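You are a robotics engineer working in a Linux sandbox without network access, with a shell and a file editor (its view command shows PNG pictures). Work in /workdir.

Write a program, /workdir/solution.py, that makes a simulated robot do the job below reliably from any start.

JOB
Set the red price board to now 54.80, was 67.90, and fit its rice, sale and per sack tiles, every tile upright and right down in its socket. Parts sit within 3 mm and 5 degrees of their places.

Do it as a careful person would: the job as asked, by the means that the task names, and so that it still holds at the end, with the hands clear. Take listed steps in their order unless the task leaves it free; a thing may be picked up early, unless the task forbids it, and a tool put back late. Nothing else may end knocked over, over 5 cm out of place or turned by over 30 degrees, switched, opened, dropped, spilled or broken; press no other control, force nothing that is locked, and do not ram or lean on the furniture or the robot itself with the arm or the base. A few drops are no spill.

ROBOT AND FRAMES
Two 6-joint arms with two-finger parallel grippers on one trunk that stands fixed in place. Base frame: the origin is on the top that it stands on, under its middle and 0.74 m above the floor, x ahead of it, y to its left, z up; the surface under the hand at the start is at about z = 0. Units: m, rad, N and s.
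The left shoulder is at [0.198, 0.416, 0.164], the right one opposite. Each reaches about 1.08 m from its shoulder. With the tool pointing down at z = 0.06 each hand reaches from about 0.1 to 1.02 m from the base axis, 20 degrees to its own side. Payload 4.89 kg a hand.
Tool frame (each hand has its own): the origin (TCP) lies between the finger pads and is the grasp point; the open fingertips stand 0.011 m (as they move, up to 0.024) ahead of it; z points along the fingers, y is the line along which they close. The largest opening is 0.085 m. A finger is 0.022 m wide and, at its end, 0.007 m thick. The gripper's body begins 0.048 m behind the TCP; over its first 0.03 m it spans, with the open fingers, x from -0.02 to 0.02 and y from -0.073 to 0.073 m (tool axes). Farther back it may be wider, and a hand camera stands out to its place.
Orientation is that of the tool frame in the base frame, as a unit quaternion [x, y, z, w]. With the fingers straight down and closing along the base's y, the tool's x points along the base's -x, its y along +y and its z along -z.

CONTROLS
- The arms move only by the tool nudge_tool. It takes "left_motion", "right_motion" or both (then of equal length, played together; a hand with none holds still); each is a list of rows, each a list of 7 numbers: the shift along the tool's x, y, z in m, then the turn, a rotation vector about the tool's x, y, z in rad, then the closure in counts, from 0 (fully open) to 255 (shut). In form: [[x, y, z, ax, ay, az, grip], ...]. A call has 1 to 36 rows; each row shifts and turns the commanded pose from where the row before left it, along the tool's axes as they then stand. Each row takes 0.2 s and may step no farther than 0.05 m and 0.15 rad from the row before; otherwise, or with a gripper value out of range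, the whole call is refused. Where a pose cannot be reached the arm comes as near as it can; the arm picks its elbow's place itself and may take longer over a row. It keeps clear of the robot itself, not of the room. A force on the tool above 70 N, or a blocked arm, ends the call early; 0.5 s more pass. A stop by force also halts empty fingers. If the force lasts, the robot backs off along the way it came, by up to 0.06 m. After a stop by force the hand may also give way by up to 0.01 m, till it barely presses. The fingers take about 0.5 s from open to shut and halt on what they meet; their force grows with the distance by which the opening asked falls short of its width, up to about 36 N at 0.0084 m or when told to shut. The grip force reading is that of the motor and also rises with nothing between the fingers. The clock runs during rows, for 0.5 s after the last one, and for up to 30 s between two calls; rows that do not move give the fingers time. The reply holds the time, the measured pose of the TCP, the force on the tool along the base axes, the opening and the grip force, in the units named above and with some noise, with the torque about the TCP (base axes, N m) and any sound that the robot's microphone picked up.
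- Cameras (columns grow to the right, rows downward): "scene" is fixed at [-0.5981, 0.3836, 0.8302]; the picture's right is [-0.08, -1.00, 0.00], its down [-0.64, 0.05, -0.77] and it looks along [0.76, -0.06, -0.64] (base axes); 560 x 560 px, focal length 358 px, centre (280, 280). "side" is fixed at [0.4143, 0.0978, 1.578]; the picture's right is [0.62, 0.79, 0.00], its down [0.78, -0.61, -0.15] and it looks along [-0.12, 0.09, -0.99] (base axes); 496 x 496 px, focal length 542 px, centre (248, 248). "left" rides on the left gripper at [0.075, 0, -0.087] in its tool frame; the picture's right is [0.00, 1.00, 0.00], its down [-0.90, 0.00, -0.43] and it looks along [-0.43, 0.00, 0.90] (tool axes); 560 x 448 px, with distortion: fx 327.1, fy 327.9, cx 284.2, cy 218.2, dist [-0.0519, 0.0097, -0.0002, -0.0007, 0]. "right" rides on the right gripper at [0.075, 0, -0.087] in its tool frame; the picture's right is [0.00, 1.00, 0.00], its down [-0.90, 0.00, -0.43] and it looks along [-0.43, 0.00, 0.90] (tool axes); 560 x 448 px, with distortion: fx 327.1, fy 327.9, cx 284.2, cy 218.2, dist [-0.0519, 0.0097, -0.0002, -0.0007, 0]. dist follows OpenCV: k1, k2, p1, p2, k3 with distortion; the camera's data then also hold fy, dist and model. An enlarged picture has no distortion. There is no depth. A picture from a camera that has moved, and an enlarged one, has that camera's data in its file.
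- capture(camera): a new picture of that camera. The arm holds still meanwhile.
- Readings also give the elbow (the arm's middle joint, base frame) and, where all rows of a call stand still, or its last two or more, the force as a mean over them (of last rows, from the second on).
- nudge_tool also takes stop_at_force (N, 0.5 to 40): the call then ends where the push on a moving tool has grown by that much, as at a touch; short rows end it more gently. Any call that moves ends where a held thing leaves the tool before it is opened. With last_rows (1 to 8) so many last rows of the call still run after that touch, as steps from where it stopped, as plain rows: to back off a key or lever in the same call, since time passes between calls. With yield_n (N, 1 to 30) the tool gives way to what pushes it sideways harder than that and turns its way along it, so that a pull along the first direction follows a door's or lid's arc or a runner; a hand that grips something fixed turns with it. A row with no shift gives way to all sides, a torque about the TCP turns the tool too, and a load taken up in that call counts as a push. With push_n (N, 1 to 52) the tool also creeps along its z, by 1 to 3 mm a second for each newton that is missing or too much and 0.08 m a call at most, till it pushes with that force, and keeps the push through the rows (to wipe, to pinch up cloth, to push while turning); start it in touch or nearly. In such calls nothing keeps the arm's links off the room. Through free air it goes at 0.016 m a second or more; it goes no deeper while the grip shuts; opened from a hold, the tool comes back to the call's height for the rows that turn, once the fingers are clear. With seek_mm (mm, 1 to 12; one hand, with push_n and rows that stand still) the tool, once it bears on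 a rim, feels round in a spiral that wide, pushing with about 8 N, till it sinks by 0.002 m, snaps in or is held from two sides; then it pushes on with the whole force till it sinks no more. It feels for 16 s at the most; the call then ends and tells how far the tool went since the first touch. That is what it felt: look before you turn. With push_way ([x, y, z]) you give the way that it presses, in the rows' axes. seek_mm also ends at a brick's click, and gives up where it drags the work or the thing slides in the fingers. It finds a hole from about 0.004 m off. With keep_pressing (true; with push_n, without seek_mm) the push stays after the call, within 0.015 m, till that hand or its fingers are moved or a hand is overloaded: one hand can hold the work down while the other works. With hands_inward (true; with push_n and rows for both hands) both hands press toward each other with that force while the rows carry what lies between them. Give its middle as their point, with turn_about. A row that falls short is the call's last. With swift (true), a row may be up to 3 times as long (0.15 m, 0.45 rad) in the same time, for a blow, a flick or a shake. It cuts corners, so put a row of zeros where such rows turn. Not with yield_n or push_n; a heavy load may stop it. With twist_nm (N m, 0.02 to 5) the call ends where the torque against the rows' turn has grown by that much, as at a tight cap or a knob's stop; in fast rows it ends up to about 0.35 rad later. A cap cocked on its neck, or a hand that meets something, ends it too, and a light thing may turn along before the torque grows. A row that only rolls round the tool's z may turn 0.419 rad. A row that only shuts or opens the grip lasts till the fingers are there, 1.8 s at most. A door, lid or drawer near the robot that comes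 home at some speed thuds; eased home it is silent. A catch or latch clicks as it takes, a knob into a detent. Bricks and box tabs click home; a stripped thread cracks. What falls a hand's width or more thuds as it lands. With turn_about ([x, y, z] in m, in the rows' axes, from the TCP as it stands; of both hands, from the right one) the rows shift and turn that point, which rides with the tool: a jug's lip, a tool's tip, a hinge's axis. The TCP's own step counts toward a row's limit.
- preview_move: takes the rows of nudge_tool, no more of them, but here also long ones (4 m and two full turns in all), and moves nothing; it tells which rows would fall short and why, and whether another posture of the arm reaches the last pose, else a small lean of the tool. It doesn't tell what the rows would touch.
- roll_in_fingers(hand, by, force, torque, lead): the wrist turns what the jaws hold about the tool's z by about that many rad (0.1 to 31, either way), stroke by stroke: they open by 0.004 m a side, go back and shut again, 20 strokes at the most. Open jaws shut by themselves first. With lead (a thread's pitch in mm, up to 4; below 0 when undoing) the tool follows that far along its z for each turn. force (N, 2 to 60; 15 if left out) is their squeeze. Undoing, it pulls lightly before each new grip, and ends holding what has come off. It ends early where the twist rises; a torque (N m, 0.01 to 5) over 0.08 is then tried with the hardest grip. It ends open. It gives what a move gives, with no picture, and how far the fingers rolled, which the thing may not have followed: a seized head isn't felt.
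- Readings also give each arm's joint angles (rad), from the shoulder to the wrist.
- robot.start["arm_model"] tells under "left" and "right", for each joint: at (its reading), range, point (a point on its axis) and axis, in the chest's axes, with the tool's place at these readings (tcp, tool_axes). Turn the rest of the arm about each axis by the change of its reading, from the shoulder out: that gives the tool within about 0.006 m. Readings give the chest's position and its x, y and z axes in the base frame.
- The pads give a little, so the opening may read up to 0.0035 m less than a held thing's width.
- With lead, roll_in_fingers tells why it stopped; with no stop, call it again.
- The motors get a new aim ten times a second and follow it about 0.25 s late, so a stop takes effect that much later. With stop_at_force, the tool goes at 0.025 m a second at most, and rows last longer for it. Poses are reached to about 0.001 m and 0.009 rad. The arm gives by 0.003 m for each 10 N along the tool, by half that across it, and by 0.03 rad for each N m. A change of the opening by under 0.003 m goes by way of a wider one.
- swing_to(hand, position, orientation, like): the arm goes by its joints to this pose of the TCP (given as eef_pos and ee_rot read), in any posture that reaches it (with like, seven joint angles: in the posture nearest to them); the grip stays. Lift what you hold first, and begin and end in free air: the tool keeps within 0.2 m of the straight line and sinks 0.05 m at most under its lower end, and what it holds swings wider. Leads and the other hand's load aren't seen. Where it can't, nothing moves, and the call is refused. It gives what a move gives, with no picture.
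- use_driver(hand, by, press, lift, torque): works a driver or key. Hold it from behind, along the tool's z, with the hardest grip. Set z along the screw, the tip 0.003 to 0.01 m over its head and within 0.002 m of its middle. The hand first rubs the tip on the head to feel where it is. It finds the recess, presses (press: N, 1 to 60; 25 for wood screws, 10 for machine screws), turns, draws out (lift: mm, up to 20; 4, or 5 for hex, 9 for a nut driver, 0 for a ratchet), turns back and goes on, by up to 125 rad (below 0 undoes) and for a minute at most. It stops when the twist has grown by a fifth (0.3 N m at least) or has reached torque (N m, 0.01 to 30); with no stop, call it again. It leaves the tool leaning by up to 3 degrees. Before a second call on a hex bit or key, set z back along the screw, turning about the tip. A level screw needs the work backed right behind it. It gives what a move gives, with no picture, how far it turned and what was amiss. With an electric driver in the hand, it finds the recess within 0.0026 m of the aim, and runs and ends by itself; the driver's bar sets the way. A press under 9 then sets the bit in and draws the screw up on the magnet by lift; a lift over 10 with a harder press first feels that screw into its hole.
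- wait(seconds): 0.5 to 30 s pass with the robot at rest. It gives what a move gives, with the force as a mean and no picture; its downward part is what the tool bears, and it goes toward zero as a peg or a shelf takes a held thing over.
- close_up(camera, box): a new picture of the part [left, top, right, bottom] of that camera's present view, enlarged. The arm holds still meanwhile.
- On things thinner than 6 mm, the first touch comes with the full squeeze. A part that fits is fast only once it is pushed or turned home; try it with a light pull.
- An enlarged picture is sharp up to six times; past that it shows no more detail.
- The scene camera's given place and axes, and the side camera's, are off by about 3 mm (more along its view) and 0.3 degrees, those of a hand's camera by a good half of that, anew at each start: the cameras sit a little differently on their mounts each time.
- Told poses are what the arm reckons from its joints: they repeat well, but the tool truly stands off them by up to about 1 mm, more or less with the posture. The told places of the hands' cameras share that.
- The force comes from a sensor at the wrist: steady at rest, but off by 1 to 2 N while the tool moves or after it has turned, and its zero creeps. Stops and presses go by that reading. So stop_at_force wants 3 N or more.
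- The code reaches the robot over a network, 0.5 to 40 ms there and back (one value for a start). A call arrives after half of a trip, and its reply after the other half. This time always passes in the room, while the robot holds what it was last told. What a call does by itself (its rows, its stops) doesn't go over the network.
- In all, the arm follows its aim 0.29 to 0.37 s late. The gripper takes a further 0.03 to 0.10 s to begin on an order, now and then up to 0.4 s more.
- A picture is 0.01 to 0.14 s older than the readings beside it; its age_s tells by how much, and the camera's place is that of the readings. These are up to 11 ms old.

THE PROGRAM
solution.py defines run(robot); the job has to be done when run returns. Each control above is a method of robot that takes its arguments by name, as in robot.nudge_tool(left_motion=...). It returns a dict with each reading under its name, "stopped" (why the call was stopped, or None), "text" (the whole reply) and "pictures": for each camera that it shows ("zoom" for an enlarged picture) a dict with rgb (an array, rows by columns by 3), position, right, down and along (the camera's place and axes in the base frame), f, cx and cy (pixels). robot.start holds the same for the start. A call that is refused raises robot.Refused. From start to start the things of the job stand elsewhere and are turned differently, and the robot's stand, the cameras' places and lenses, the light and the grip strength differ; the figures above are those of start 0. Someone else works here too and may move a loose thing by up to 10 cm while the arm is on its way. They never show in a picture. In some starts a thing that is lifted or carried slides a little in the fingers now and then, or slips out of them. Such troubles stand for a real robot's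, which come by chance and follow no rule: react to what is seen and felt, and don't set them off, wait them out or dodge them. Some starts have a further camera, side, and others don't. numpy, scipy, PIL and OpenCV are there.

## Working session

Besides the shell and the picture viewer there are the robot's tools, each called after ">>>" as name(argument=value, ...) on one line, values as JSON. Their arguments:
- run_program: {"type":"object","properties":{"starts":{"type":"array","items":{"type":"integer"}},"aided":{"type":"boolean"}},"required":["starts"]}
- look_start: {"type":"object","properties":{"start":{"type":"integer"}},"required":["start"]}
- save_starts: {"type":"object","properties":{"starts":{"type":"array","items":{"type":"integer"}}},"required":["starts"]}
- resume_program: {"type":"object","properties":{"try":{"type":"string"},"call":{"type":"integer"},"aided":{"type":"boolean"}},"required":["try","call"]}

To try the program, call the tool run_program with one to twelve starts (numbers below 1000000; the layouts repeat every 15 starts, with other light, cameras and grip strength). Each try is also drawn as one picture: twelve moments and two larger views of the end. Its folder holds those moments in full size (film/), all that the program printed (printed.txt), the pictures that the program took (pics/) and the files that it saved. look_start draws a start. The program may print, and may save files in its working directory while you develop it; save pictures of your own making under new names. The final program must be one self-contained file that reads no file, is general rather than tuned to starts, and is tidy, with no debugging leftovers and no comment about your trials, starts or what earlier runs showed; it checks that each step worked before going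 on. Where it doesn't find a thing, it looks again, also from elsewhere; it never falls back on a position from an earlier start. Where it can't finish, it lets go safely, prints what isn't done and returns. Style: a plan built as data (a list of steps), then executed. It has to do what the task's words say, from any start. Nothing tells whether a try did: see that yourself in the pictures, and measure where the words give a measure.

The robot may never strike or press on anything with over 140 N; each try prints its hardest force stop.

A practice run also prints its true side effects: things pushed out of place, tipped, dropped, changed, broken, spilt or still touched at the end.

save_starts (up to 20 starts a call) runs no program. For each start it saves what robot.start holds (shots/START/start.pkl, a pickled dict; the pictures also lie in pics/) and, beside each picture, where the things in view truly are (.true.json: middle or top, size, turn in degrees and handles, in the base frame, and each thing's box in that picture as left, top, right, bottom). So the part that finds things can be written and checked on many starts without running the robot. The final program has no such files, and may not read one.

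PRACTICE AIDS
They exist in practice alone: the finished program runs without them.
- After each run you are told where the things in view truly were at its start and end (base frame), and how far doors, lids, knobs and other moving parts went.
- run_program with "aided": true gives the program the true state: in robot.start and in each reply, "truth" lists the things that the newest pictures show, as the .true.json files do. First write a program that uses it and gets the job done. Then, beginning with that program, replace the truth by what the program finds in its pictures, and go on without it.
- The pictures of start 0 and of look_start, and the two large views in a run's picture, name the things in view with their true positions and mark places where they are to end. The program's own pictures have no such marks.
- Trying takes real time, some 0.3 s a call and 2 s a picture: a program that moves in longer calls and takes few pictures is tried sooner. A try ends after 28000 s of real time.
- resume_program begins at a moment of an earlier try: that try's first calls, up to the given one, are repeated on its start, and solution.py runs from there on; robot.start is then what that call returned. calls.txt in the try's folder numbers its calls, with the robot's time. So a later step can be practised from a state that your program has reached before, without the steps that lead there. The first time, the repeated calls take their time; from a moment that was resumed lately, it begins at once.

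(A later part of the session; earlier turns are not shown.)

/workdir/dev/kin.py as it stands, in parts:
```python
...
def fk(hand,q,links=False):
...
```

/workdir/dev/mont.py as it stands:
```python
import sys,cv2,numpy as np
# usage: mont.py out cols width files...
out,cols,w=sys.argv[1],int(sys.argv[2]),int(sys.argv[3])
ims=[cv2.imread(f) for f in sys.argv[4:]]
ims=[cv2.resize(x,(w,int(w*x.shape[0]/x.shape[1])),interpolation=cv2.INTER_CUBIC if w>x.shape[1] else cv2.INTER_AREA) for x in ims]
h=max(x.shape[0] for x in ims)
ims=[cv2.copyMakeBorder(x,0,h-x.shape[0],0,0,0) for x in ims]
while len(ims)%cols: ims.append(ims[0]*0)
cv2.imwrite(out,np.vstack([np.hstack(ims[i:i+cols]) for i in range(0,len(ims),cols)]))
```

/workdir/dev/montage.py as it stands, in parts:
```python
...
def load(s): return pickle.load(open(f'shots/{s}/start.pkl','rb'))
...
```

>>> run_program(starts=[2], aided=true)

```text
start 2: the program ran to its end; ended at 33 s after 2413 calls; force stops 0; side effects: none; picture: runs/007_start2/film.png
truly, at the start (base frame, m): large five tile middle [0.313, 0.8, 0.009], turned -72.0 degrees; large four tile middle [0.3, 0.701, 0.009], turned -124.0 degrees; large eight tile middle [0.122, 0.687, 0.009], turned 6.0 degrees; large zero tile middle [0.328, 0.91, 0.009], turned 71.0 degrees; small six tile middle [0.262, 0.209, 0.009], turned -85.0 degrees; small seven tile middle [0.104, 0.264, 0.009], turned 161.0 degrees; small nine tile middle [0.202, 0.193, 0.009], turned -109.0 degrees; small zero tile middle [0.159, 0.311, 0.009], turned -17.0 degrees; rice name tile middle [0.443, 0.762, 0.008], turned 139.0 degrees; per sack tile middle [0.335, 0.248, 0.008], turned 131.0 degrees; round sale tile middle [0.434, 0.299, 0.008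], turned -156.0 degrees; large three tile middle [0.21, 0.88, 0.009], turned -100.0 degrees; large six tile middle [0.21, 0.795, 0.009], turned -102.0 degrees; long tongue middle [0.37, 0.055, 0.006], turned -90.0 degrees; short tongue middle [0.365, -0.03, 0.006], turned -90.0 degrees; small two tile middle [0.275, 0.155, 0.009], turned -65.0 degrees
truly, at the end (base frame, m): large five tile middle [0.313, 0.8, 0.009], turned -72.0 degrees; large four tile middle [0.3, 0.701, 0.009], turned -124.0 degrees; large eight tile middle [0.122, 0.687, 0.009], turned 6.0 degrees; large zero tile middle [0.328, 0.91, 0.009], turned 71.0 degrees; small six tile middle [0.262, 0.209, 0.009], turned -85.0 degrees; small seven tile middle [0.104, 0.264, 0.009], turned 161.0 degrees; small nine tile middle [0.202, 0.193, 0.009], turned -109.0 degrees; small zero tile middle [0.159, 0.311, 0.009], turned -17.0 degrees; rice name tile middle [0.443, 0.762, 0.008], turned 139.0 degrees; per sack tile middle [0.335, 0.248, 0.008], turned 131.0 degrees; round sale tile middle [0.434, 0.299, 0.008], turned -156.0 degrees; large six tile middle [0.21, 0.795, 0.009], turned -102.0 degrees; large three tile middle [0.21, 0.88, 0.009], turned -100.0 degrees; price board middle [0.292, 0.5, 0.047], turned -90.0 degrees
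move right [ 0.4  -0.55  0.3 ] err mm [-0.6  0.8 -0.2] rot [ 0.004 -0.002  0.   ] None t 3.7 q [-0.745, -0.372, 0.0, 1.988, 1.614, 1.567, -0.745]
move left [0.3  0.75 0.2 ] err mm [-0.7 -0.4 -0.1] rot [ 0.004 -0.002  0.   ] None t 5.1 q [-1.279, -0.195, 0.0, 2.129, 1.937, 1.569, -1.278]
move left [0.45 0.42 0.2 ] err mm [-0.1  0.2  1.3] rot [0.004 0.002 0.   ] None t 10.0 q [-0.349, -0.243, 0.0, 2.159, 1.916, 1.574, -0.349]
move left [0.3  0.15 0.2 ] err mm [0.2 0.6 2.5] rot [-0.    -0.002  0.   ] None t 14.8 q [0.463, -0.33, 0.0, 2.217, 1.888, 1.571, 0.464]
move left [0.3  0.05 0.2 ] err mm [ 0.  -0.3  0.9] rot [-0.008  0.002  0.   ] None t 18.4 q [0.684, -0.106, 0.0, 2.054, 1.95, 1.566, 0.684]
move left [0.45 0.42 0.2 ] err mm [ 0.3  0.2 -0.1] rot [-0.006  0.002  0.   ] None t 25.0 q [-0.354, -0.241, 0.0, 2.161, 1.918, 1.566, -0.354]
move left [0.3  0.75 0.2 ] err mm [-0.4 -0.9  0.7] rot [-0.    -0.004  0.   ] None t 27.5 q [-1.279, -0.197, 0.0, 2.128, 1.932, 1.567, -1.279]
move left [0.1  0.75 0.15] err mm [ 0.2 -0.1  0.7] rot [ 0.0099 -0.0014  0.0028] None t 30.5 q [-1.868, -0.367, 0.0, 2.382, 2.026, 1.566, -0.297]
move left [0.1  0.75 0.15] err mm [ 0.5 -0.2 -0.2] rot [-0.0059 -0.0009 -0.0049] None t 33.0 q [-1.864, -0.354, 0.0, 2.375, 2.016, 1.571, -1.553]
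```

```bash
cd /workdir; d=$(ls -d runs/*_start2 | tail -1); python3 dev/mont.py view/a.png 2 600 $d/pics/*zoom.png $(ls $d/pics/*scene.png | tail -1)
```

```text
(no output)
```

View /workdir/view/a.png

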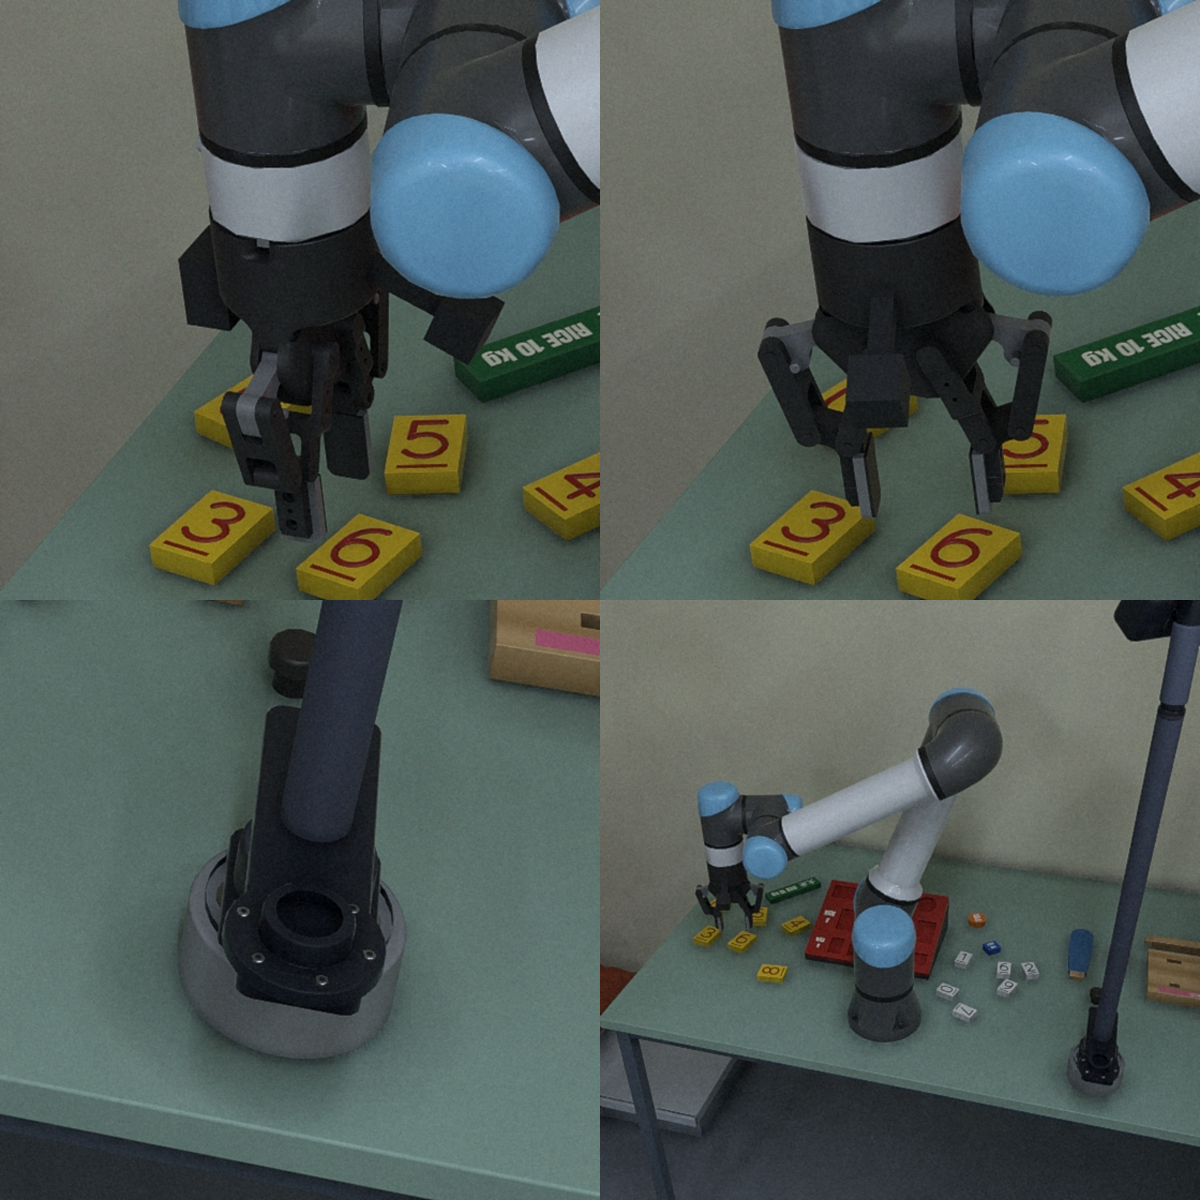

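```bash
cd /workdir; cat > dev/fitcol.py <<'E'
import sys;sys.path.insert(0,'dev')
from kin import *
import pickle,re,collections
res=pickle.load(open('runs/007_start2/res.pkl','rb'))
print(collections.Counter((r[0],re.sub(r'[-\d.]+','#',r[-1])[40:125]) for r in res).most_common(12))
def segd(a,b,c,d):
    t=np.linspace(0,1,41)[:,None];P=a+t*(b-a);e=d-c;s=np.clip((P-c)@e/max(e@e,1e-12),0,1)[:,None];return np.linalg.norm(P-c-s*e,axis=1).min()
def caps(q):
    p,R,P=fk('left',q,True);S,S2,E2,E,W1,W2,W3,_=P;l=(S2-S)/.138;up=(E2-S2)/.425;fo=(W1-E)/.392;d=(W3-W2)/.1;T=lambda *v:p+R@v
    return dict(foot=(S*[1,1,0],S*[1,1,0.1],.075),base=(S-[0,0,.1],S+[0,0,.02],.06),sh=(S+.038*l,S+.158*l,.06),up=(S2,S2+.4*up,.05),el=(E+.02*l,E+.14*l,.055),fo=(E+.01*fo,E+.39*fo,.038),
      w1=(W1-.02*l,W1+.12*l,.04),w2=(W2-.01*d,W2+.11*d,.04),w3=(T(0,0,-.262),T(0,0,-.17),.04),gb=(T(0,0,-.17),T(0,0,-.10),.04),kn=(T(0,-.048,-.08),T(0,.048,-.08),.022),
      f1=(T(0,.052,-.07),T(0,.04,-.025),.018),f2=(T(0,-.052,-.07),T(0,-.04,-.025),.018),t1=(T(0,.028,-.02),T(0,.028,.012),.012),t2=(T(0,-.028,-.02),T(0,-.028,.012),.012),cam=(T(.08,0,-.098),T(.081,0,-.1),.02),
      mfoot=(np.array([0,0,0.]),np.array([0,0,.05]),.052),mbr=(np.array([-.03,0,.1]),np.array([.06,0,.1]),.03),mast=(np.array([.0,0,.1]),np.array([0.,0,.9]),.02))
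A=['foot','base','sh','up','el','fo','mfoot','mbr','mast'];Bn=['w1','w2','w3','gb','kn','f1','f2','t1','t2','cam']
pairs=[(a,b) for a in A for b in Bn if not (a=='fo' and b in('w1','w2'))]+[('base','fo'),('mast','fo'),('mast','el'),('mast','up')]
rows=[]
for tag,p,R,q,t in res:
    lab='x' if 'no clear' in t else 'o' if 'short' in t else 'O'
    c=caps(q);D=[segd(*c[a][:2],*c[b][:2])-c[a][2]-c[b][2] for b,a in pairs];i=np.argmin(D);rows.append((tag,lab,D[i],pairs[i],p,D,q))
pickle.dump((rows,pairs),open('/tmp/rows.pkl','wb'))
for pr in sorted(set(r[3] for r in rows)):
    ok=np.sort([r[2] for r in rows if r[3]==pr and r[1]=='O']);bad=np.sort([r[2] for r in rows if r[3]==pr and r[1]=='x'])
    print(pr,len(ok),(ok[:4]*1e3).round(),len(bad),(bad[-4:]*1e3).round())
E
python3 dev/fitcol.py
```

```text
[(('base', ''), 906), (('pole', ''), 451), (('base', ": the arm would meet the robot's body; short by # m and # rad; no clear posture reach"), 366), (('pole', ": the arm would meet the robot's body; short by # m and # rad; no clear posture reach"), 266), (('base', ': joint # at its end (# is at the shoulder); short by # m and # rad; another posture '), 165), (('pole', ': joint # at its end (# is at the shoulder); short by # m and # rad; another posture '), 82), (('base', ': joint # at its end (# is at the shoulder); short by # m and # rad; no clear posture'), 52), (('pole', ': joint # at its end (# is at the shoulder); short by # m and # rad; no clear posture'), 50), (('pole', ": the arm would meet the robot's body; short by # m and # rad; another posture of the"), 28), (('pole', ': the arm would meet the other arm; short by # m and # rad; no clear posture reaches '), 22), (('base', ": the arm would meet the robot's body; short by # m and # rad; another posture of the"), 11),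 (('pole', ': the arm would meet the other arm; short by # m and # rad; another posture of the ar'), 1)]
('base', 'f1') 1 [48.] 1 [-8.]
('base', 'f2') 0 [] 1 [27.]
('base', 't1') 3 [60. 68. 77.] 2 [-4. 20.]
('base', 't2') 4 [22. 25. 43. 64.] 4 [-8.  6.  9. 27.]
('base', 'w1') 62 [36. 37. 37. 37.] 96 [36. 36. 36. 38.]
('fo', 'cam') 44 [19. 28. 30. 42.] 0 []
('fo', 'gb') 11 [60. 63. 65. 65.] 0 []
('fo', 'kn') 1 [57.] 0 []
('fo', 'w3') 524 [68. 68. 68. 69.] 1 [85.]
('foot', 't1') 22 [22. 27. 28. 30.] 17 [12. 20. 22. 27.]
('foot', 't2') 36 [13. 27. 32. 33.] 31 [19. 25. 27. 35.]
('mast', 'cam') 11 [-25. -17.   7.  15.] 7 [-22. -19.  -8.  23.]
('mast', 'el') 14 [-25.   5.  18.  25.] 16 [46. 69. 74. 76.]
('mast', 'f1') 3 [ 2. 35. 62.] 1 [-21.]
('mast', 'f2') 2 [-14.  77.] 2 [-11.  61.]
('mast', 'fo') 2 [ 4. 33.] 9 [-30. -20.  -3.  10.]
('mast', 'gb') 2 [-51. -29.] 11 [-24. -16.  13.  39.]
('mast', 'kn') 9 [-26. -20.  15.  39.] 4 [-34. -25.   6.  36.]
('mast', 't1') 1 [37.] 0 []
('mast', 't2') 3 [-3. 21. 82.] 2 [-8. 22.]
('mast', 'up') 0 [] 1 [-60.]
('mast', 'w1') 2 [-48.  37.] 53 [3. 3. 6. 6.]
('mast', 'w2') 74 [-59. -53. -35. -31.] 60 [35. 38. 64. 64.]
('mast', 'w3') 32 [-56. -47. -29. -28.] 16 [-29. -28. -12.  17.]
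('mbr', 'cam') 61 [-40. -36. -35. -35.] 9 [-17. -12.   5.  34.]
('mbr', 'f1') 28 [-20.   1.   5.  11.] 6 [-34. -31. -30. -21.]
('mbr', 'f2') 26 [-37. -36. -26. -24.] 9 [-30. -21. -21. -14.]
('mbr', 'gb') 16 [-42. -33. -14.  -3.] 22 [-17. -13.  -6.   4.]
('mbr', 'kn') 36 [-16. -14. -14. -10.] 34 [-11.  -5.  -1.  29.]
('mbr', 't1') 4 [-35. -32.  23.  34.] 1 [-34.]
('mbr', 't2') 13 [-37. -18. -16.   1.] 1 [16.]
('mbr', 'w2') 1 [77.] 0 []
('mbr', 'w3') 2 [67. 74.] 0 []
('mfoot', 'cam') 4 [ 5. 25. 52. 67.] 0 []
('mfoot', 'f1') 10 [ 6.  8. 27. 30.] 12 [-27. -24. -10.  -7.]
('mfoot', 'f2') 8 [10. 27. 35. 46.] 18 [-23. -17. -16.  -8.]
('mfoot', 'kn') 6 [11. 27. 33. 34.] 0 []
('mfoot', 't1') 3 [ 0. 11. 22.] 16 [-3. -3.  3.  4.]
('mfoot', 't2') 1 [48.] 9 [-10.   7.  16.  25.]
('sh', 'cam') 90 [ 7. 19. 20. 22.] 98 [21. 22. 29. 30.]
('sh', 'f1') 28 [10. 24. 26. 31.] 22 [12. 18. 22. 25.]
('sh', 'f2') 31 [17. 18. 28. 32.] 19 [17. 20. 23. 27.]
('sh', 'gb') 2 [68. 83.] 32 [13. 18. 27. 31.]
('sh', 'kn') 19 [23. 26. 27. 27.] 72 [24. 24. 24. 31.]
('sh', 't1') 18 [32. 33. 38. 38.] 13 [11. 14. 15. 16.]
('sh', 't2') 18 [16. 17. 23. 28.] 19 [ 2.  6.  8. 18.]
('up', 't1') 1 [37.] 1 [13.]
('up', 't2') 0 [] 2 [-18.  16.]
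('up', 'w2') 68 [39. 43. 43. 45.] 6 [25. 28. 31. 36.]
```

```bash
cd /workdir; cat > /tmp/r.py <<'E'
import pickle,numpy as np,cv2
ims=[]
for s,c in ((0,'side'),(10,'side'),(12,'scene'),(3,'side'),(5,'side'),(13,'scene')):
    v=pickle.load(open(f'shots/{s}/start.pkl','rb'))['pictures'][c];im=cv2.convertScaleAbs(v['rgb'],alpha=1.6)
    def pr(P):
        D=np.array(P)-v['position'];z=D@v['along'];return (int(D@v['right']/z*v['f']+v['cx']),int(D@v['down']/z*v['f']+v['cy']))
    for z in np.arange(0,1.0,.1):
        cv2.circle(im,pr([0,0,z]),2,(255,255,0),-1);cv2.circle(im,pr([-0.05,0,z]),2,(255,0,0),-1)
    for a,b in (([-.13,-.9,0],[-.13,.88,0]),([.68,-.9,0],[.68,.88,0]),([.68,.88,0],[-.13,.88,0])): cv2.line(im,pr(a),pr(b),(255,0,255))
    ims.append(cv2.resize(im,(560,560)));print(s,c,v['position'])
cv2.imwrite('view/a.png',np.vstack([np.hstack(ims[:3]),np.hstack(ims[3:])])[:,:,::-1])
E
python3 /tmp/r.py
```

```text
0 side [0.4143 0.0978 1.578 ]
10 side [0.4194 0.4435 1.5521]
12 scene [-0.5318  0.7369  0.7954]
3 side [0.5306 0.1081 1.5229]
5 side [0.3442 0.3757 1.2286]
13 scene [-1.2305  0.2704  1.3021]
```

View /workdir/view/a.png

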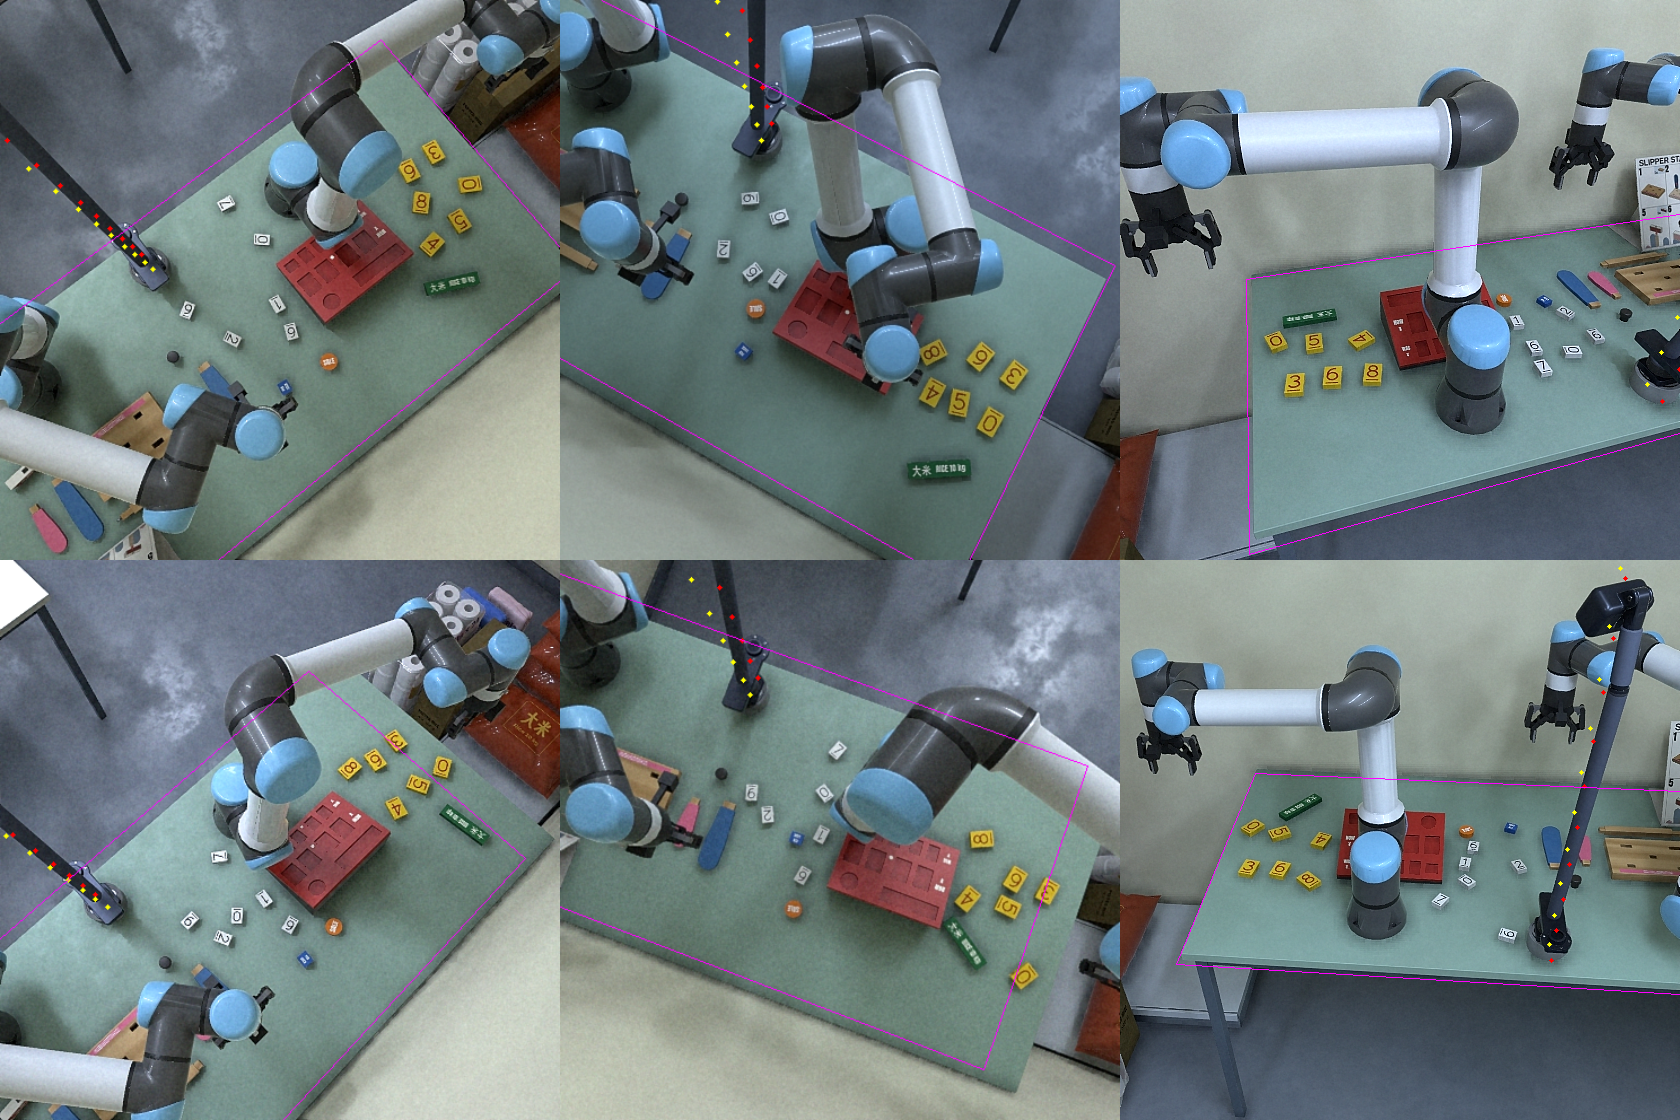

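```bash
cd /workdir; cat > dev/fitcol2.py <<'E'
import sys;sys.path.insert(0,'dev')
from kin import *
import pickle
from scipy.optimize import least_squares
res=[r for r in pickle.load(open('runs/007_start2/res.pkl','rb')) if 'other arm' not in r[-1] and 'another' not in r[-1]]
data=[(r[3],'no clear' in r[-1],r[0]) for r in res]
for s in (10,3):
    for r in pickle.load(open(f'runs/004_start{s}/res.pkl','rb')):
        sol=[q for q in r[6] if q[4]>0]
        if r[0]=='left' and sol and 'another' not in r[-1]: data.append((sol[0],'no clear' in r[-1],'sock'))
F=[fk('left',q,True) for q,_,_ in data];bad=np.array([d[1] for d in data]);tag=np.array([d[2] for d in data])
p=np.array([f[0] for f in F]);R=np.array([f[1] for f in F]);S,S2,E2,E,W1,W2,W3,_=np.array([f[2] for f in F]).transpose(1,0,2)
l=(S2-S)/.138;up=(E2-S2)/.425;fo=(W1-E)/.392;d=(W3-W2)/.1;T=lambda *v:p+R@v;K=lambda *v:p*0+v
def segd(a,b,c,d):
    u=b-a;v=d-c;w=a-c;dot=lambda x,y:(x*y).sum(-1)
    A,B,C,D,E=dot(u,u)+1e-12,dot(u,v),dot(v,v)+1e-12,dot(u,w),dot(v,w)
    s=np.clip((B*E-C*D)/(A*C-B*B+1e-15),0,1);t=np.clip((B*s+E)/C,0,1);s=np.clip((B*t-D)/A,0,1)
    return np.linalg.norm(w+s[:,None]*u-t[:,None]*v,axis=1)
P0=dict(foot=.075,base=.06,basez=.02,sh=.06,shl=.158,up=.05,el=.055,fo=.04,w1=.04,w1l=.02,w2=.04,w3=.04,w3l=.262,gb=.04,kn=.022,f=.018,t=.012,cam=.02,mf=.052,mfz=.03,bx0=.04,bz0=.07,bx1=-.06,bz1=.12,br=.025,mx0=0,mx1=-.12,mr=.02)
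A=['foot','base','sh','up','el','mfoot','mbr','mast'];Bn=['w1','w2','w3','gb','kn','f1','f2','t1','t2','cam']
pairs=[(a,b) for a in A for b in Bn]+[('base','fo'),('mast','fo'),('mast','el'),('mast','up')]
def dist(x):
    g=dict(zip(P0,x))
    c=dict(foot=(S*[1,1,0],S*[1,1,0.1],g['foot']),base=(S-[0,0,.1],S+[0,0,g['basez']],g['base']),sh=(S+.038*l,S+g['shl']*l,g['sh']),up=(S2,S2+.4*up,g['up']),el=(E+.02*l,E+.15*l,g['el']),fo=(E,W1,g['fo']),
      w1=(W1-g['w1l']*l,W2,g['w1']),w2=(W2-.01*d,W2+.11*d,g['w2']),w3=(T(0,0,-g['w3l']),T(0,0,-.17),g['w3']),gb=(T(0,0,-.17),T(0,0,-.10),g['gb']),kn=(T(0,-.048,-.08),T(0,.048,-.08),g['kn']),
      f1=(T(0,.052,-.07),T(0,.04,-.025),g['f']),f2=(T(0,-.052,-.07),T(0,-.04,-.025),g['f']),t1=(T(0,.028,-.02),T(0,.028,.012),g['t']),t2=(T(0,-.028,-.02),T(0,-.028,.012),g['t']),cam=(T(.08,0,-.098),T(.081,0,-.1),g['cam']),
      mfoot=(K(0,0,0),K(0,0,g['mfz']),g['mf']),mbr=(K(g['bx0'],0,g['bz0']),K(g['bx1'],0,g['bz1']),g['br']),mast=(K(g['mx0'],0,.1),K(g['mx1'],0,.8),g['mr']))
    return np.array([segd(*c[a][:2],*c[b][:2])-c[a][2]-c[b][2] for a,b in pairs])
x0=np.array(list(P0.values()))
def f(x):
    m=(dist(x).min(0)-0.02)*np.where(bad,-1,1)
    return np.r_[np.logaddexp(0,-m/0.002)*np.where(bad,1,0.5),(x-x0)/0.01]
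x=least_squares(f,x0,loss='soft_l1').x
print({k:round(float(v),3) for k,v in zip(P0,x)});D=dist(x);m=D.min(0);am=D.argmin(0)
for t in set(tag): print(t,'bad',[(round(m[i]*1e3),*pairs[am[i]]) for i in np.argsort(-m) if bad[i] and tag[i]==t][:8],'\n   ok',[(round(m[i]*1e3),*pairs[am[i]]) for i in np.argsort(m) if ~bad[i] and tag[i]==t][:8])
E
python3 dev/fitcol2.py
```

```text
{'foot': 0.09, 'base': 0.072, 'basez': 0.012, 'sh': 0.067, 'shl': 0.156, 'up': 0.056, 'el': 0.072, 'fo': 0.052, 'w1': 0.04, 'w1l': 0.021, 'w2': 0.04, 'w3': 0.036, 'w3l': 0.261, 'gb': 0.044, 'kn': 0.019, 'f': 0.015, 't': 0.004, 'cam': 0.014, 'mf': 0.042, 'mfz': 0.024, 'bx0': 0.028, 'bz0': 0.061, 'bx1': -0.06, 'bz1': 0.12, 'br': 0.004, 'mx0': -0.023, 'mx1': -0.088, 'mr': 0.007}
base bad [(28, 'foot', 't2'), (23, 'sh', 'f2'), (23, 'base', 'fo'), (21, 'sh', 'f1'), (21, 'sh', 'cam'), (21, 'foot', 't2'), (20, 'sh', 'kn'), (20, 'base', 'f2')] 
   ok [(-29, 'mast', 'el'), (2, 'mast', 'el'), (2, 'foot', 't2'), (4, 'mast', 'w2'), (4, 'mast', 'w2'), (5, 'foot', 't2'), (7, 'sh', 'f1'), (9, 'mast', 'el')]
pole bad [(104, 'mast', 'w2'), (84, 'mast', 'el'), (82, 'mast', 'w2'), (70, 'mast', 'el'), (48, 'mast', 'w2'), (24, 'mast', 'cam'), (22, 'mast', 'w2'), (21, 'mfoot', 't1')] 
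   ok [(-21, 'mast', 'w2'), (-16, 'mast', 'w2'), (-8, 'mast', 'w2'), (-7, 'mast', 'gb'), (6, 'mast', 'w2'), (8, 'mast', 'cam'), (17, 'mast', 'w2'), (18, 'mast', 'w2')]
sock bad [(19, 'sh', 'gb'), (18, 'sh', 'gb'), (18, 'base', 'fo'), (18, 'base', 'fo'), (17, 'sh', 'gb'), (17, 'mast', 'el'), (16, 'mast', 'el'), (15, 'base', 'fo')] 
   ok [(18, 'mast', 'el'), (18, 'mast', 'el'), (18, 'base', 'fo'), (18, 'base', 'fo'), (20, 'sh', 'cam'), (20, 'base', 'fo'), (20, 'base', 'fo'), (20, 'base', 'fo')]
```

```bash
cd /workdir; cat > /tmp/r.py <<'E'
import pickle,numpy as np,cv2
V=[]
for s in range(20):
    for c in ('side','scene'):
        v=pickle.load(open(f'shots/{s}/start.pkl','rb'))['pictures'][c];g=cv2.GaussianBlur(v['rgb'][:,:,1].astype('f'),(0,0),3);V.append((v,g))
best=[]
z=np.linspace(.15,.65,30)
for x0 in np.arange(-.04,.03,.004):
  for x1 in np.arange(-.2,-.05,.005):
    P=np.c_[x0+(x1-x0)*(z-.1)/.7,0*z,z];t=[]
    for v,g in V:
        D=P-v['position'];w=D@v['along'];u=D@v['right']/w*v['f']+v['cx']-.5;vv=D@v['down']/w*v['f']+v['cy']-.5
        t.append(cv2.remap(g,u[None].astype('f'),vv[None].astype('f'),1,borderValue=np.nan))
    best.append((np.nanmean(t),x0,x1))
print(np.array(sorted(best)[:4]).round(3))
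E
python3 /tmp/r.py
cat > dev/ba.py <<'E'
import pickle,numpy as np,cv2,sys
from scipy.spatial.transform import Rotation as Rot
from scipy.optimize import least_squares
from scipy.ndimage import gaussian_filter1d
np.set_printoptions(linewidth=200,suppress=True,precision=2)
def fr(v):
    T=np.eye(4);T[:3,:3]=Rot.from_rotvec(v[3:]).as_matrix();T[:3,3]=v[:3];return T
Z=[r['pictures']['zoom'] for r in pickle.load(open('runs/005_start11/board.pkl','rb'))]
for z in Z:
    T=np.eye(4);T[:3,:3]=Rot.from_matrix(np.c_[z['right'],z['down'],z['along']]).as_matrix();T[:3,3]=z['position']*1e3;z['T']=T
B0=fr([290,400,58,0,0,-np.pi/2])@fr([0,0,0,np.radians(20),0,0])
G0=np.array([[0,0,280,210],[-54.6,74,141.5,35.5],[95,74,43,43]]+[[x,1,41.5,57.5] for x in(-69,-13,53,109)]+[[x,-71,29.5,41.5] for x in(-75.5,-31,23,67.5)]+[[112,-71,33.5,29.5]])
pts=[]
for k,g in enumerate(G0):
    if k==2:
        for a in np.arange(0,6.28,.15): pts.append((k,np.cos(a)/2,np.sin(a)/2,np.cos(a),np.sin(a)))
    else:
        for s in(1,-1):
            for t in np.arange(-g[3]/2+3,g[3]/2-2,3): pts.append((k,s/2,t/g[3],s,0))
            for t in np.arange(-g[2]/2+3,g[2]/2-2,3): pts.append((k,t/g[2],s/2,0,s))
pts=np.array(pts);K=pts[:,0].astype(int);N=pts[:,3:]*np.where(K==0,-1,1)[:,None]
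nv=len(Z)
def unpack(x): return G0+x[:48].reshape(12,4),B0@fr(x[48:54]*[1,1,1,1e-3,1e-3,1e-3]),fr(x[54:60]*[1,1,1,1e-3,1e-3,1e-3]),1+x[60]*1e-3,x[61:].reshape(nv,6)*[1,1,1,1e-3,1e-3,1e-3]
def model(G): return G[K,:2]+G[K,2:]*pts[:,1:3]
x=np.zeros(61+6*nv)
def proj(z,C,P,fs):
    D=(P-C[:3,3])@C[:3,:3];return D[...,:2]/D[...,2:]*z['f']*fs+[z['cx']-.5,z['cy']-.5]
for reach in (6,3,1.5,1,1):
    G,B,M,fs,dv=unpack(x);H=[]
    for i,z in enumerate(Z):
        C=np.linalg.inv(B)@z['T']@M@fr(dv[i]);s=np.arange(-reach-1,reach+1.01,.05)
        P=model(G)[:,None,None]+N[:,None,None]*s[:,None,None]+(N[:,::-1]*[1,-1])[:,None,None]*np.linspace(-1.2,1.2,5)[:,None]
        uv=proj(z,C,np.concatenate([P,0*P[...,:1]],-1),fs).astype('f');sh=uv.shape
        im=z['rgb'][:,:,0].astype('f')
        pr=cv2.remap(im,uv.reshape(sh[0],-1,2),None,cv2.INTER_CUBIC,borderValue=np.nan).reshape(sh[:3]).mean(2)
        g=gaussian_filter1d(pr,5,axis=1,order=1)[:,20:-20]*20;ok=np.isfinite(g).all(1);g[~ok]=0;j=g.argmax(1);ok&=(g.max(1)>12)&(j>0)&(j<g.shape[1]-1)
        H.append((ok,uv[np.arange(len(j)),j+20,2][ok]))
    def res(x,split=False):
        G,B,M,fs,dv=unpack(x);out=[];Pm=model(G)
        for i,z in enumerate(Z):
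            C=np.linalg.inv(B)@z['T']@M@fr(dv[i]);ok,uv=H[i]
            d=np.c_[(uv-[z['cx']-.5,z['cy']-.5])/z['f']/fs,np.ones(len(uv))]@C[:3,:3].T
            P=C[:2,3]-d[:,:2]*C[2,3]/d[:,2:];out.append(((P-Pm[ok])*N[ok]).sum(1)/0.15)
        if split: return out
        return np.concatenate(out+[x[:2]*100,x[60:61]/5]+[(x[61:].reshape(nv,6)/[.3,.3,.3,.5,.5,.5]).ravel()*.3]*10)
    x=least_squares(res,x,loss='soft_l1',max_nfev=15,diff_step=None).x
    print(reach,[round(np.median(abs(r))*.15,2) for r in res(x,True)].__repr__().replace('np.float64',''))
G,B,M,fs,dv=unpack(x);print(G,B[:3,3],np.degrees(np.arccos(B[2,2])),x[48:61],x[61:].reshape(nv,6),sep='\n')
pickle.dump((G,B,M,fs,dv),open('/tmp/ba.pkl','wb'))
# depth of sockets
for i in (2,3,5,7):
    z=Z[i];C=np.linalg.inv(B)@z['T']@M@fr(dv[i]);Pm=model(G);vis=(K>0)&(((Pm-C[:2,3])*N).sum(1)/C[2,3]>0.35);ds=np.arange(-2,14,.1)
    P=np.concatenate([np.repeat(Pm[vis][:,None],len(ds),1),-np.tile(ds[None,:,None],(vis.sum(),1,1))],-1)
    pr=np.nanmean(cv2.remap(z['rgb'][:,:,0].astype('f'),proj(z,C,P,fs).astype('f'),None,1,borderValue=np.nan),0);g=np.gradient(pr);print('depth',ds[g.argmin()].round(1),ds[g.argmax()].round(1))
E
python3 dev/ba.py
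```

```text
[[ 3.4048e+01 -0.0000e+00 -1.6000e-01]
 [ 3.4098e+01 -4.0000e-03 -1.5500e-01]
 [ 3.4128e+01 -0.0000e+00 -1.6500e-01]
 [ 3.4155e+01 -4.0000e-03 -1.6000e-01]]
6 [(0.12), (0.12), (0.1), (0.09), (0.11), (0.1), (0.12), (0.11), (0.17), (0.09), (0.09), (0.07), (0.07), (0.18)]
3 [(0.12), (0.12), (0.1), (0.09), (0.11), (0.1), (0.12), (0.1), (0.16), (0.08), (0.09), (0.09), (0.09), (0.15)]
1.5 [(0.11), (0.14), (0.1), (0.1), (0.12), (0.1), (0.16), (0.1), (0.13), (0.09), (0.09), (0.09), (0.14), (0.16)]
1 [(0.11), (0.14), (0.1), (0.09), (0.11), (0.1), (0.15), (0.1), (0.15), (0.08), (0.07), (0.09), (0.16), (0.18)]
1 [(0.1), (0.15), (0.1), (0.09), (0.1), (0.1), (0.15), (0.1), (0.15), (0.09), (0.06), (0.1), (0.16), (0.18)]
[[  0.     0.   275.14 206.92]
 [-53.38  71.95 138.77  34.74]
 [ 93.8   72.19  42.77  42.72]
 [-68.05   0.16  40.76  56.66]
 [-13.14   0.23  40.65  56.65]
 [ 51.72   0.34  40.69  56.63]
 [106.74   0.43  40.92  56.82]
 [-74.1  -70.81  28.78  41.06]
 [-30.7  -70.76  28.66  40.97]
 [ 22.23 -70.79  28.33  40.61]
 [ 65.67 -70.78  28.66  40.76]
 [109.86 -70.78  32.87  28.73]]
[291.1  400.67  57.15]
20.25593740133341
[-0.67  0.75 -1.18  4.47  1.06 -0.11  0.04  0.8   5.16  4.16  2.99 -0.58  5.88]
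[[-0.33  0.08  0.69  0.93  0.03  0.32]
 [-0.31  0.88  0.54  3.4   0.12  0.63]
 [ 0.26 -0.19  0.44 -0.22 -0.51  0.07]
 [ 0.07  0.1   0.57  0.47  0.02 -0.42]
 [ 0.01 -0.41  0.17 -0.87  0.19  0.48]
 [ 0.25 -0.16  0.57  0.11 -0.61 -0.55]
 [ 0.26 -0.19  0.53 -0.37 -1.33  0.17]
 [-0.34 -0.21  0.1  -0.97  0.02 -0.05]
 [-1.7   0.34 -2.   -2.72  3.55  0.08]
 [-0.04  0.67 -0.65 -0.14  0.5  -0.29]
 [ 1.32  0.81 -0.78 -0.04 -0.02 -0.19]
 [ 1.48 -0.57 -0.38  0.14 -0.79 -0.84]
 [ 0.1  -0.37 -0.19  0.74 -0.2   0.59]
 [-1.08 -0.43 -0.69  0.09  0.73 -0.03]]
depth -0.1 6.8
depth 0.0 5.9
depth 0.0 6.4
depth -0.1 6.4
```

```bash
cd /workdir; sed -i 's/x\[:2\]\*100/x[:3]*1000,x[:3]*1000,x[:3]*1000/; s/max_nfev=15/max_nfev=40,x_scale="jac"/' dev/ba.py; python3 dev/ba.py | tail -36
```

```text
1.5 [(0.11), (0.14), (0.1), (0.1), (0.11), (0.11), (0.16), (0.1), (0.15), (0.09), (0.08), (0.1), (0.15), (0.18)]
1 [(0.11), (0.14), (0.1), (0.09), (0.1), (0.1), (0.15), (0.1), (0.15), (0.08), (0.07), (0.09), (0.16), (0.19)]
1 [(0.11), (0.15), (0.1), (0.09), (0.1), (0.1), (0.15), (0.1), (0.15), (0.1), (0.06), (0.1), (0.16), (0.19)]
[[ -0.    -0.   280.   210.56]
 [-54.32  73.24 141.21  35.34]
 [ 95.44  73.46  43.51  43.47]
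 [-69.25   0.18  41.48  57.65]
 [-13.37   0.25  41.36  57.64]
 [ 52.64   0.35  41.41  57.62]
 [108.61   0.45  41.64  57.81]
 [-75.42 -72.05  29.29  41.79]
 [-31.24 -71.99  29.16  41.7 ]
 [ 22.63 -72.03  28.84  41.33]
 [ 66.83 -72.02  29.16  41.49]
 [111.81 -72.01  33.45  29.24]]
[290.95 400.83  55.75]
20.239679244069226
[-0.83  0.13 -2.44  4.18  0.84 -0.52  0.13  1.39  2.33  4.06  2.91 -0.08  3.7 ]
[[-0.32  0.28 -0.45  1.08  0.08  0.29]
 [-0.26  1.12 -0.19  4.42  0.13  0.58]
 [ 0.37  0.13 -0.27  0.01 -0.57  0.11]
 [ 0.04  0.16 -0.25  0.54 -0.06 -0.39]
 [-0.16 -0.55 -0.2  -0.99  0.07  0.47]
 [ 0.3  -0.15 -0.24  0.25 -0.65 -0.48]
 [ 0.28  0.22 -0.18 -0.42 -1.25  0.18]
 [-0.48 -0.13 -0.66 -0.74  0.06 -0.13]
 [-0.55 -0.32 -0.56 -2.24  4.2   0.22]
 [ 0.   -0.08  0.77 -0.06  0.59 -0.32]
 [ 0.22  0.01  0.65  0.09 -0.19 -0.24]
 [ 0.39 -0.27  0.71 -0.14 -1.18 -0.92]
 [ 0.13 -0.04  0.9   0.39 -0.21  0.55]
 [-0.01 -0.07  0.37 -0.24  1.5   0.01]]
depth 0.1 6.8
depth -0.1 5.9
depth 0.1 6.5
depth 0.1 6.7
```

```bash
cd /workdir; cat >> dev/ba.py <<'E'
ims=[];rs=res(x,True)
for i in (8,13,6,1):
    z=Z[i];C=np.linalg.inv(B)@z['T']@M@fr(dv[i]);Pm=model(G);ok,uv=H[i]
    im=cv2.resize(cv2.convertScaleAbs(z['rgb'],alpha=1.7),None,fx=1.5,fy=1.5,interpolation=cv2.INTER_CUBIC)
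    a=proj(z,C,np.c_[Pm[ok],np.zeros(ok.sum())],fs)
    for p,q in zip(a,uv): cv2.line(im,tuple(((p+.5)*1.5).astype(int)),tuple(((p+.5+(q-p)*8)*1.5).astype(int)),(0,255,255),1)
    ims.append(im[:660,:840]);print(z['rgb'].shape,z['f'],z['cx'],z['cy'])
cv2.imwrite('view/a.png',np.vstack([np.hstack(ims[:2]),np.hstack(ims[2:])])[:,:,::-1])
E
python3 dev/ba.py | tail -4
```

```text
(445, 560, 3) 617.3 284.1 337.6
(445, 560, 3) 617.3 280.4 340.8
(445, 560, 3) 431.1 278.7 297.0
(445, 560, 3) 432.3 280.9 297.8
```

View /workdir/view/a.png

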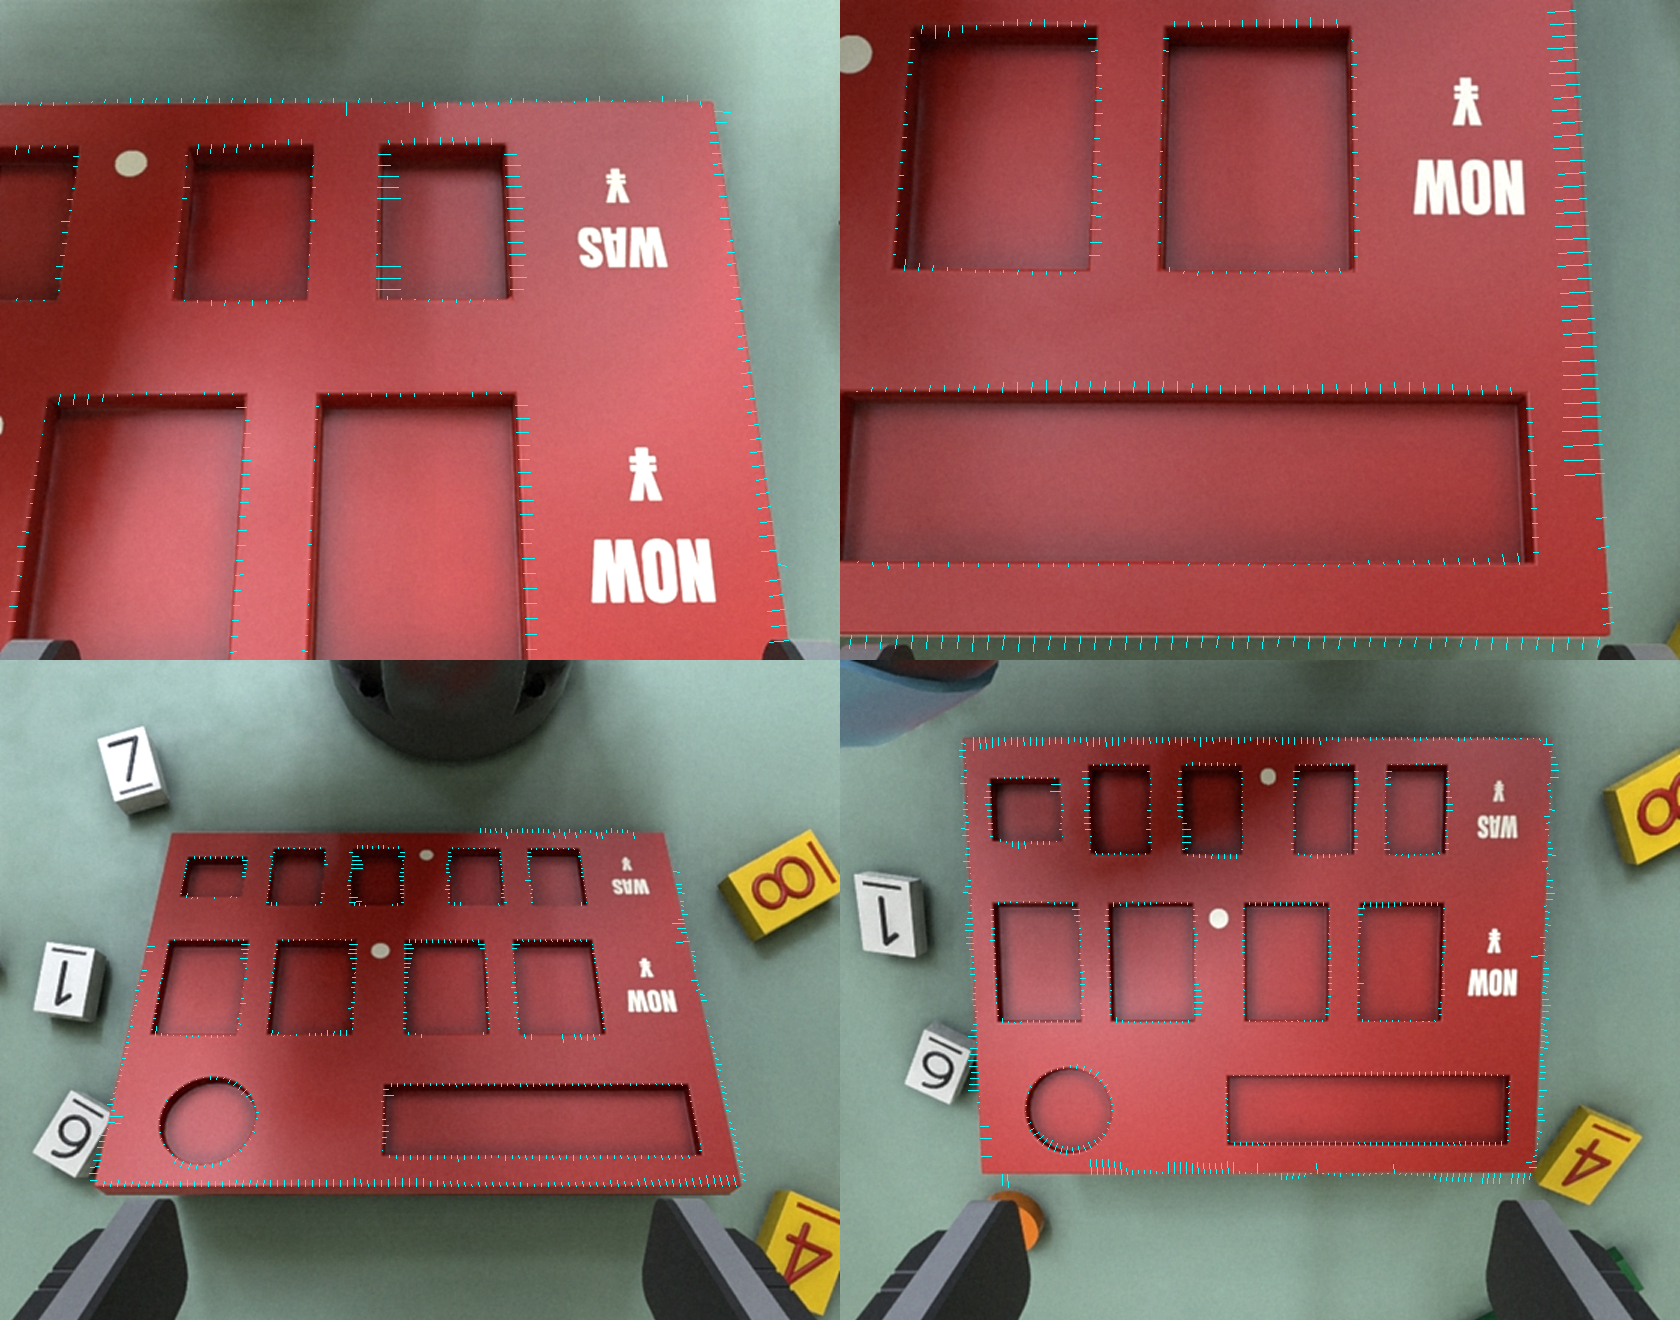

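```bash
cd /workdir; python3 - <<'E'
s=open('dev/ba.py').read()
import re
s=s.replace('''    x=least_squares(res,x,loss='soft_l1',max_nfev=40,x_scale="jac").x''','''    for it in range(5):
        r=res(x);J=np.array([(res(x+e*1e-3)-r)/1e-3 for e in np.eye(len(x))]).T;n=sum(len(h[1]) for h in H);w=np.ones(len(r));w[:n]=1/np.sqrt(1+(r[:n]/reach)**2)
        x=x-np.linalg.lstsq(J*w[:,None],r*w,rcond=None)[0]''').replace('(6,3,1.5,1,1)','(6,5,3,2,1.5,1.5)')
open('dev/ba.py','w').write(s)
E
python3 dev/ba.py | tail -39 | head -35
```

```text
1.5 [(0.11), (0.15), (0.1), (0.1), (0.11), (0.1), (0.15), (0.1), (0.15), (0.1), (0.08), (0.1), (0.15), (0.19)]
1.5 [(0.11), (0.15), (0.1), (0.1), (0.1), (0.1), (0.15), (0.1), (0.15), (0.1), (0.1), (0.1), (0.15), (0.2)]
[[ -0.    -0.   280.   210.5 ]
 [-54.37  73.13 141.23  35.34]
 [ 95.41  73.39  43.52  43.46]
 [-69.27   0.1   41.48  57.61]
 [-13.4    0.18  41.35  57.61]
 [ 52.59   0.3   41.4   57.58]
 [108.55   0.41  41.63  57.78]
 [-75.4  -72.06  29.28  41.74]
 [-31.26 -71.99  29.15  41.64]
 [ 22.58 -72.02  28.8   41.28]
 [ 66.77 -72.    29.15  41.43]
 [111.71 -71.99  33.43  29.2 ]]
[291.05 400.78  56.1 ]
20.20213204290368
[-0.78  0.34 -2.15  3.53  1.13  0.45  0.13  1.38  1.72  3.76  3.12 -1.25  4.92]
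[[-0.31  0.24 -0.56  0.99  0.03  0.32]
 [-0.14  1.04 -0.28  3.85 -0.12  0.27]
 [ 0.31  0.05 -0.31 -0.12 -0.49  0.1 ]
 [ 0.05  0.06 -0.05  0.29 -0.03 -0.49]
 [-0.14 -0.43 -0.17 -0.66  0.04  0.57]
 [ 0.23 -0.13 -0.24  0.22 -0.54 -0.47]
 [ 0.25  0.18 -0.25 -0.28 -1.23  0.17]
 [-0.48 -0.15 -0.7  -0.8   0.11 -0.02]
 [-0.55 -0.37 -0.51 -2.06  3.79  0.2 ]
 [-0.02 -0.03  0.82  0.17  0.39 -0.3 ]
 [ 0.16  0.1   0.66  0.15 -0.14  0.03]
 [ 0.41 -0.16  0.74 -0.19 -1.12 -0.85]
 [ 0.16  0.    0.96  0.42 -0.13  0.51]
 [-0.01 -0.14  0.32 -0.4   1.79 -0.11]]
depth -0.1 7.1
depth 0.1 6.0
depth 0.1 6.4
depth -0.1 6.6
```

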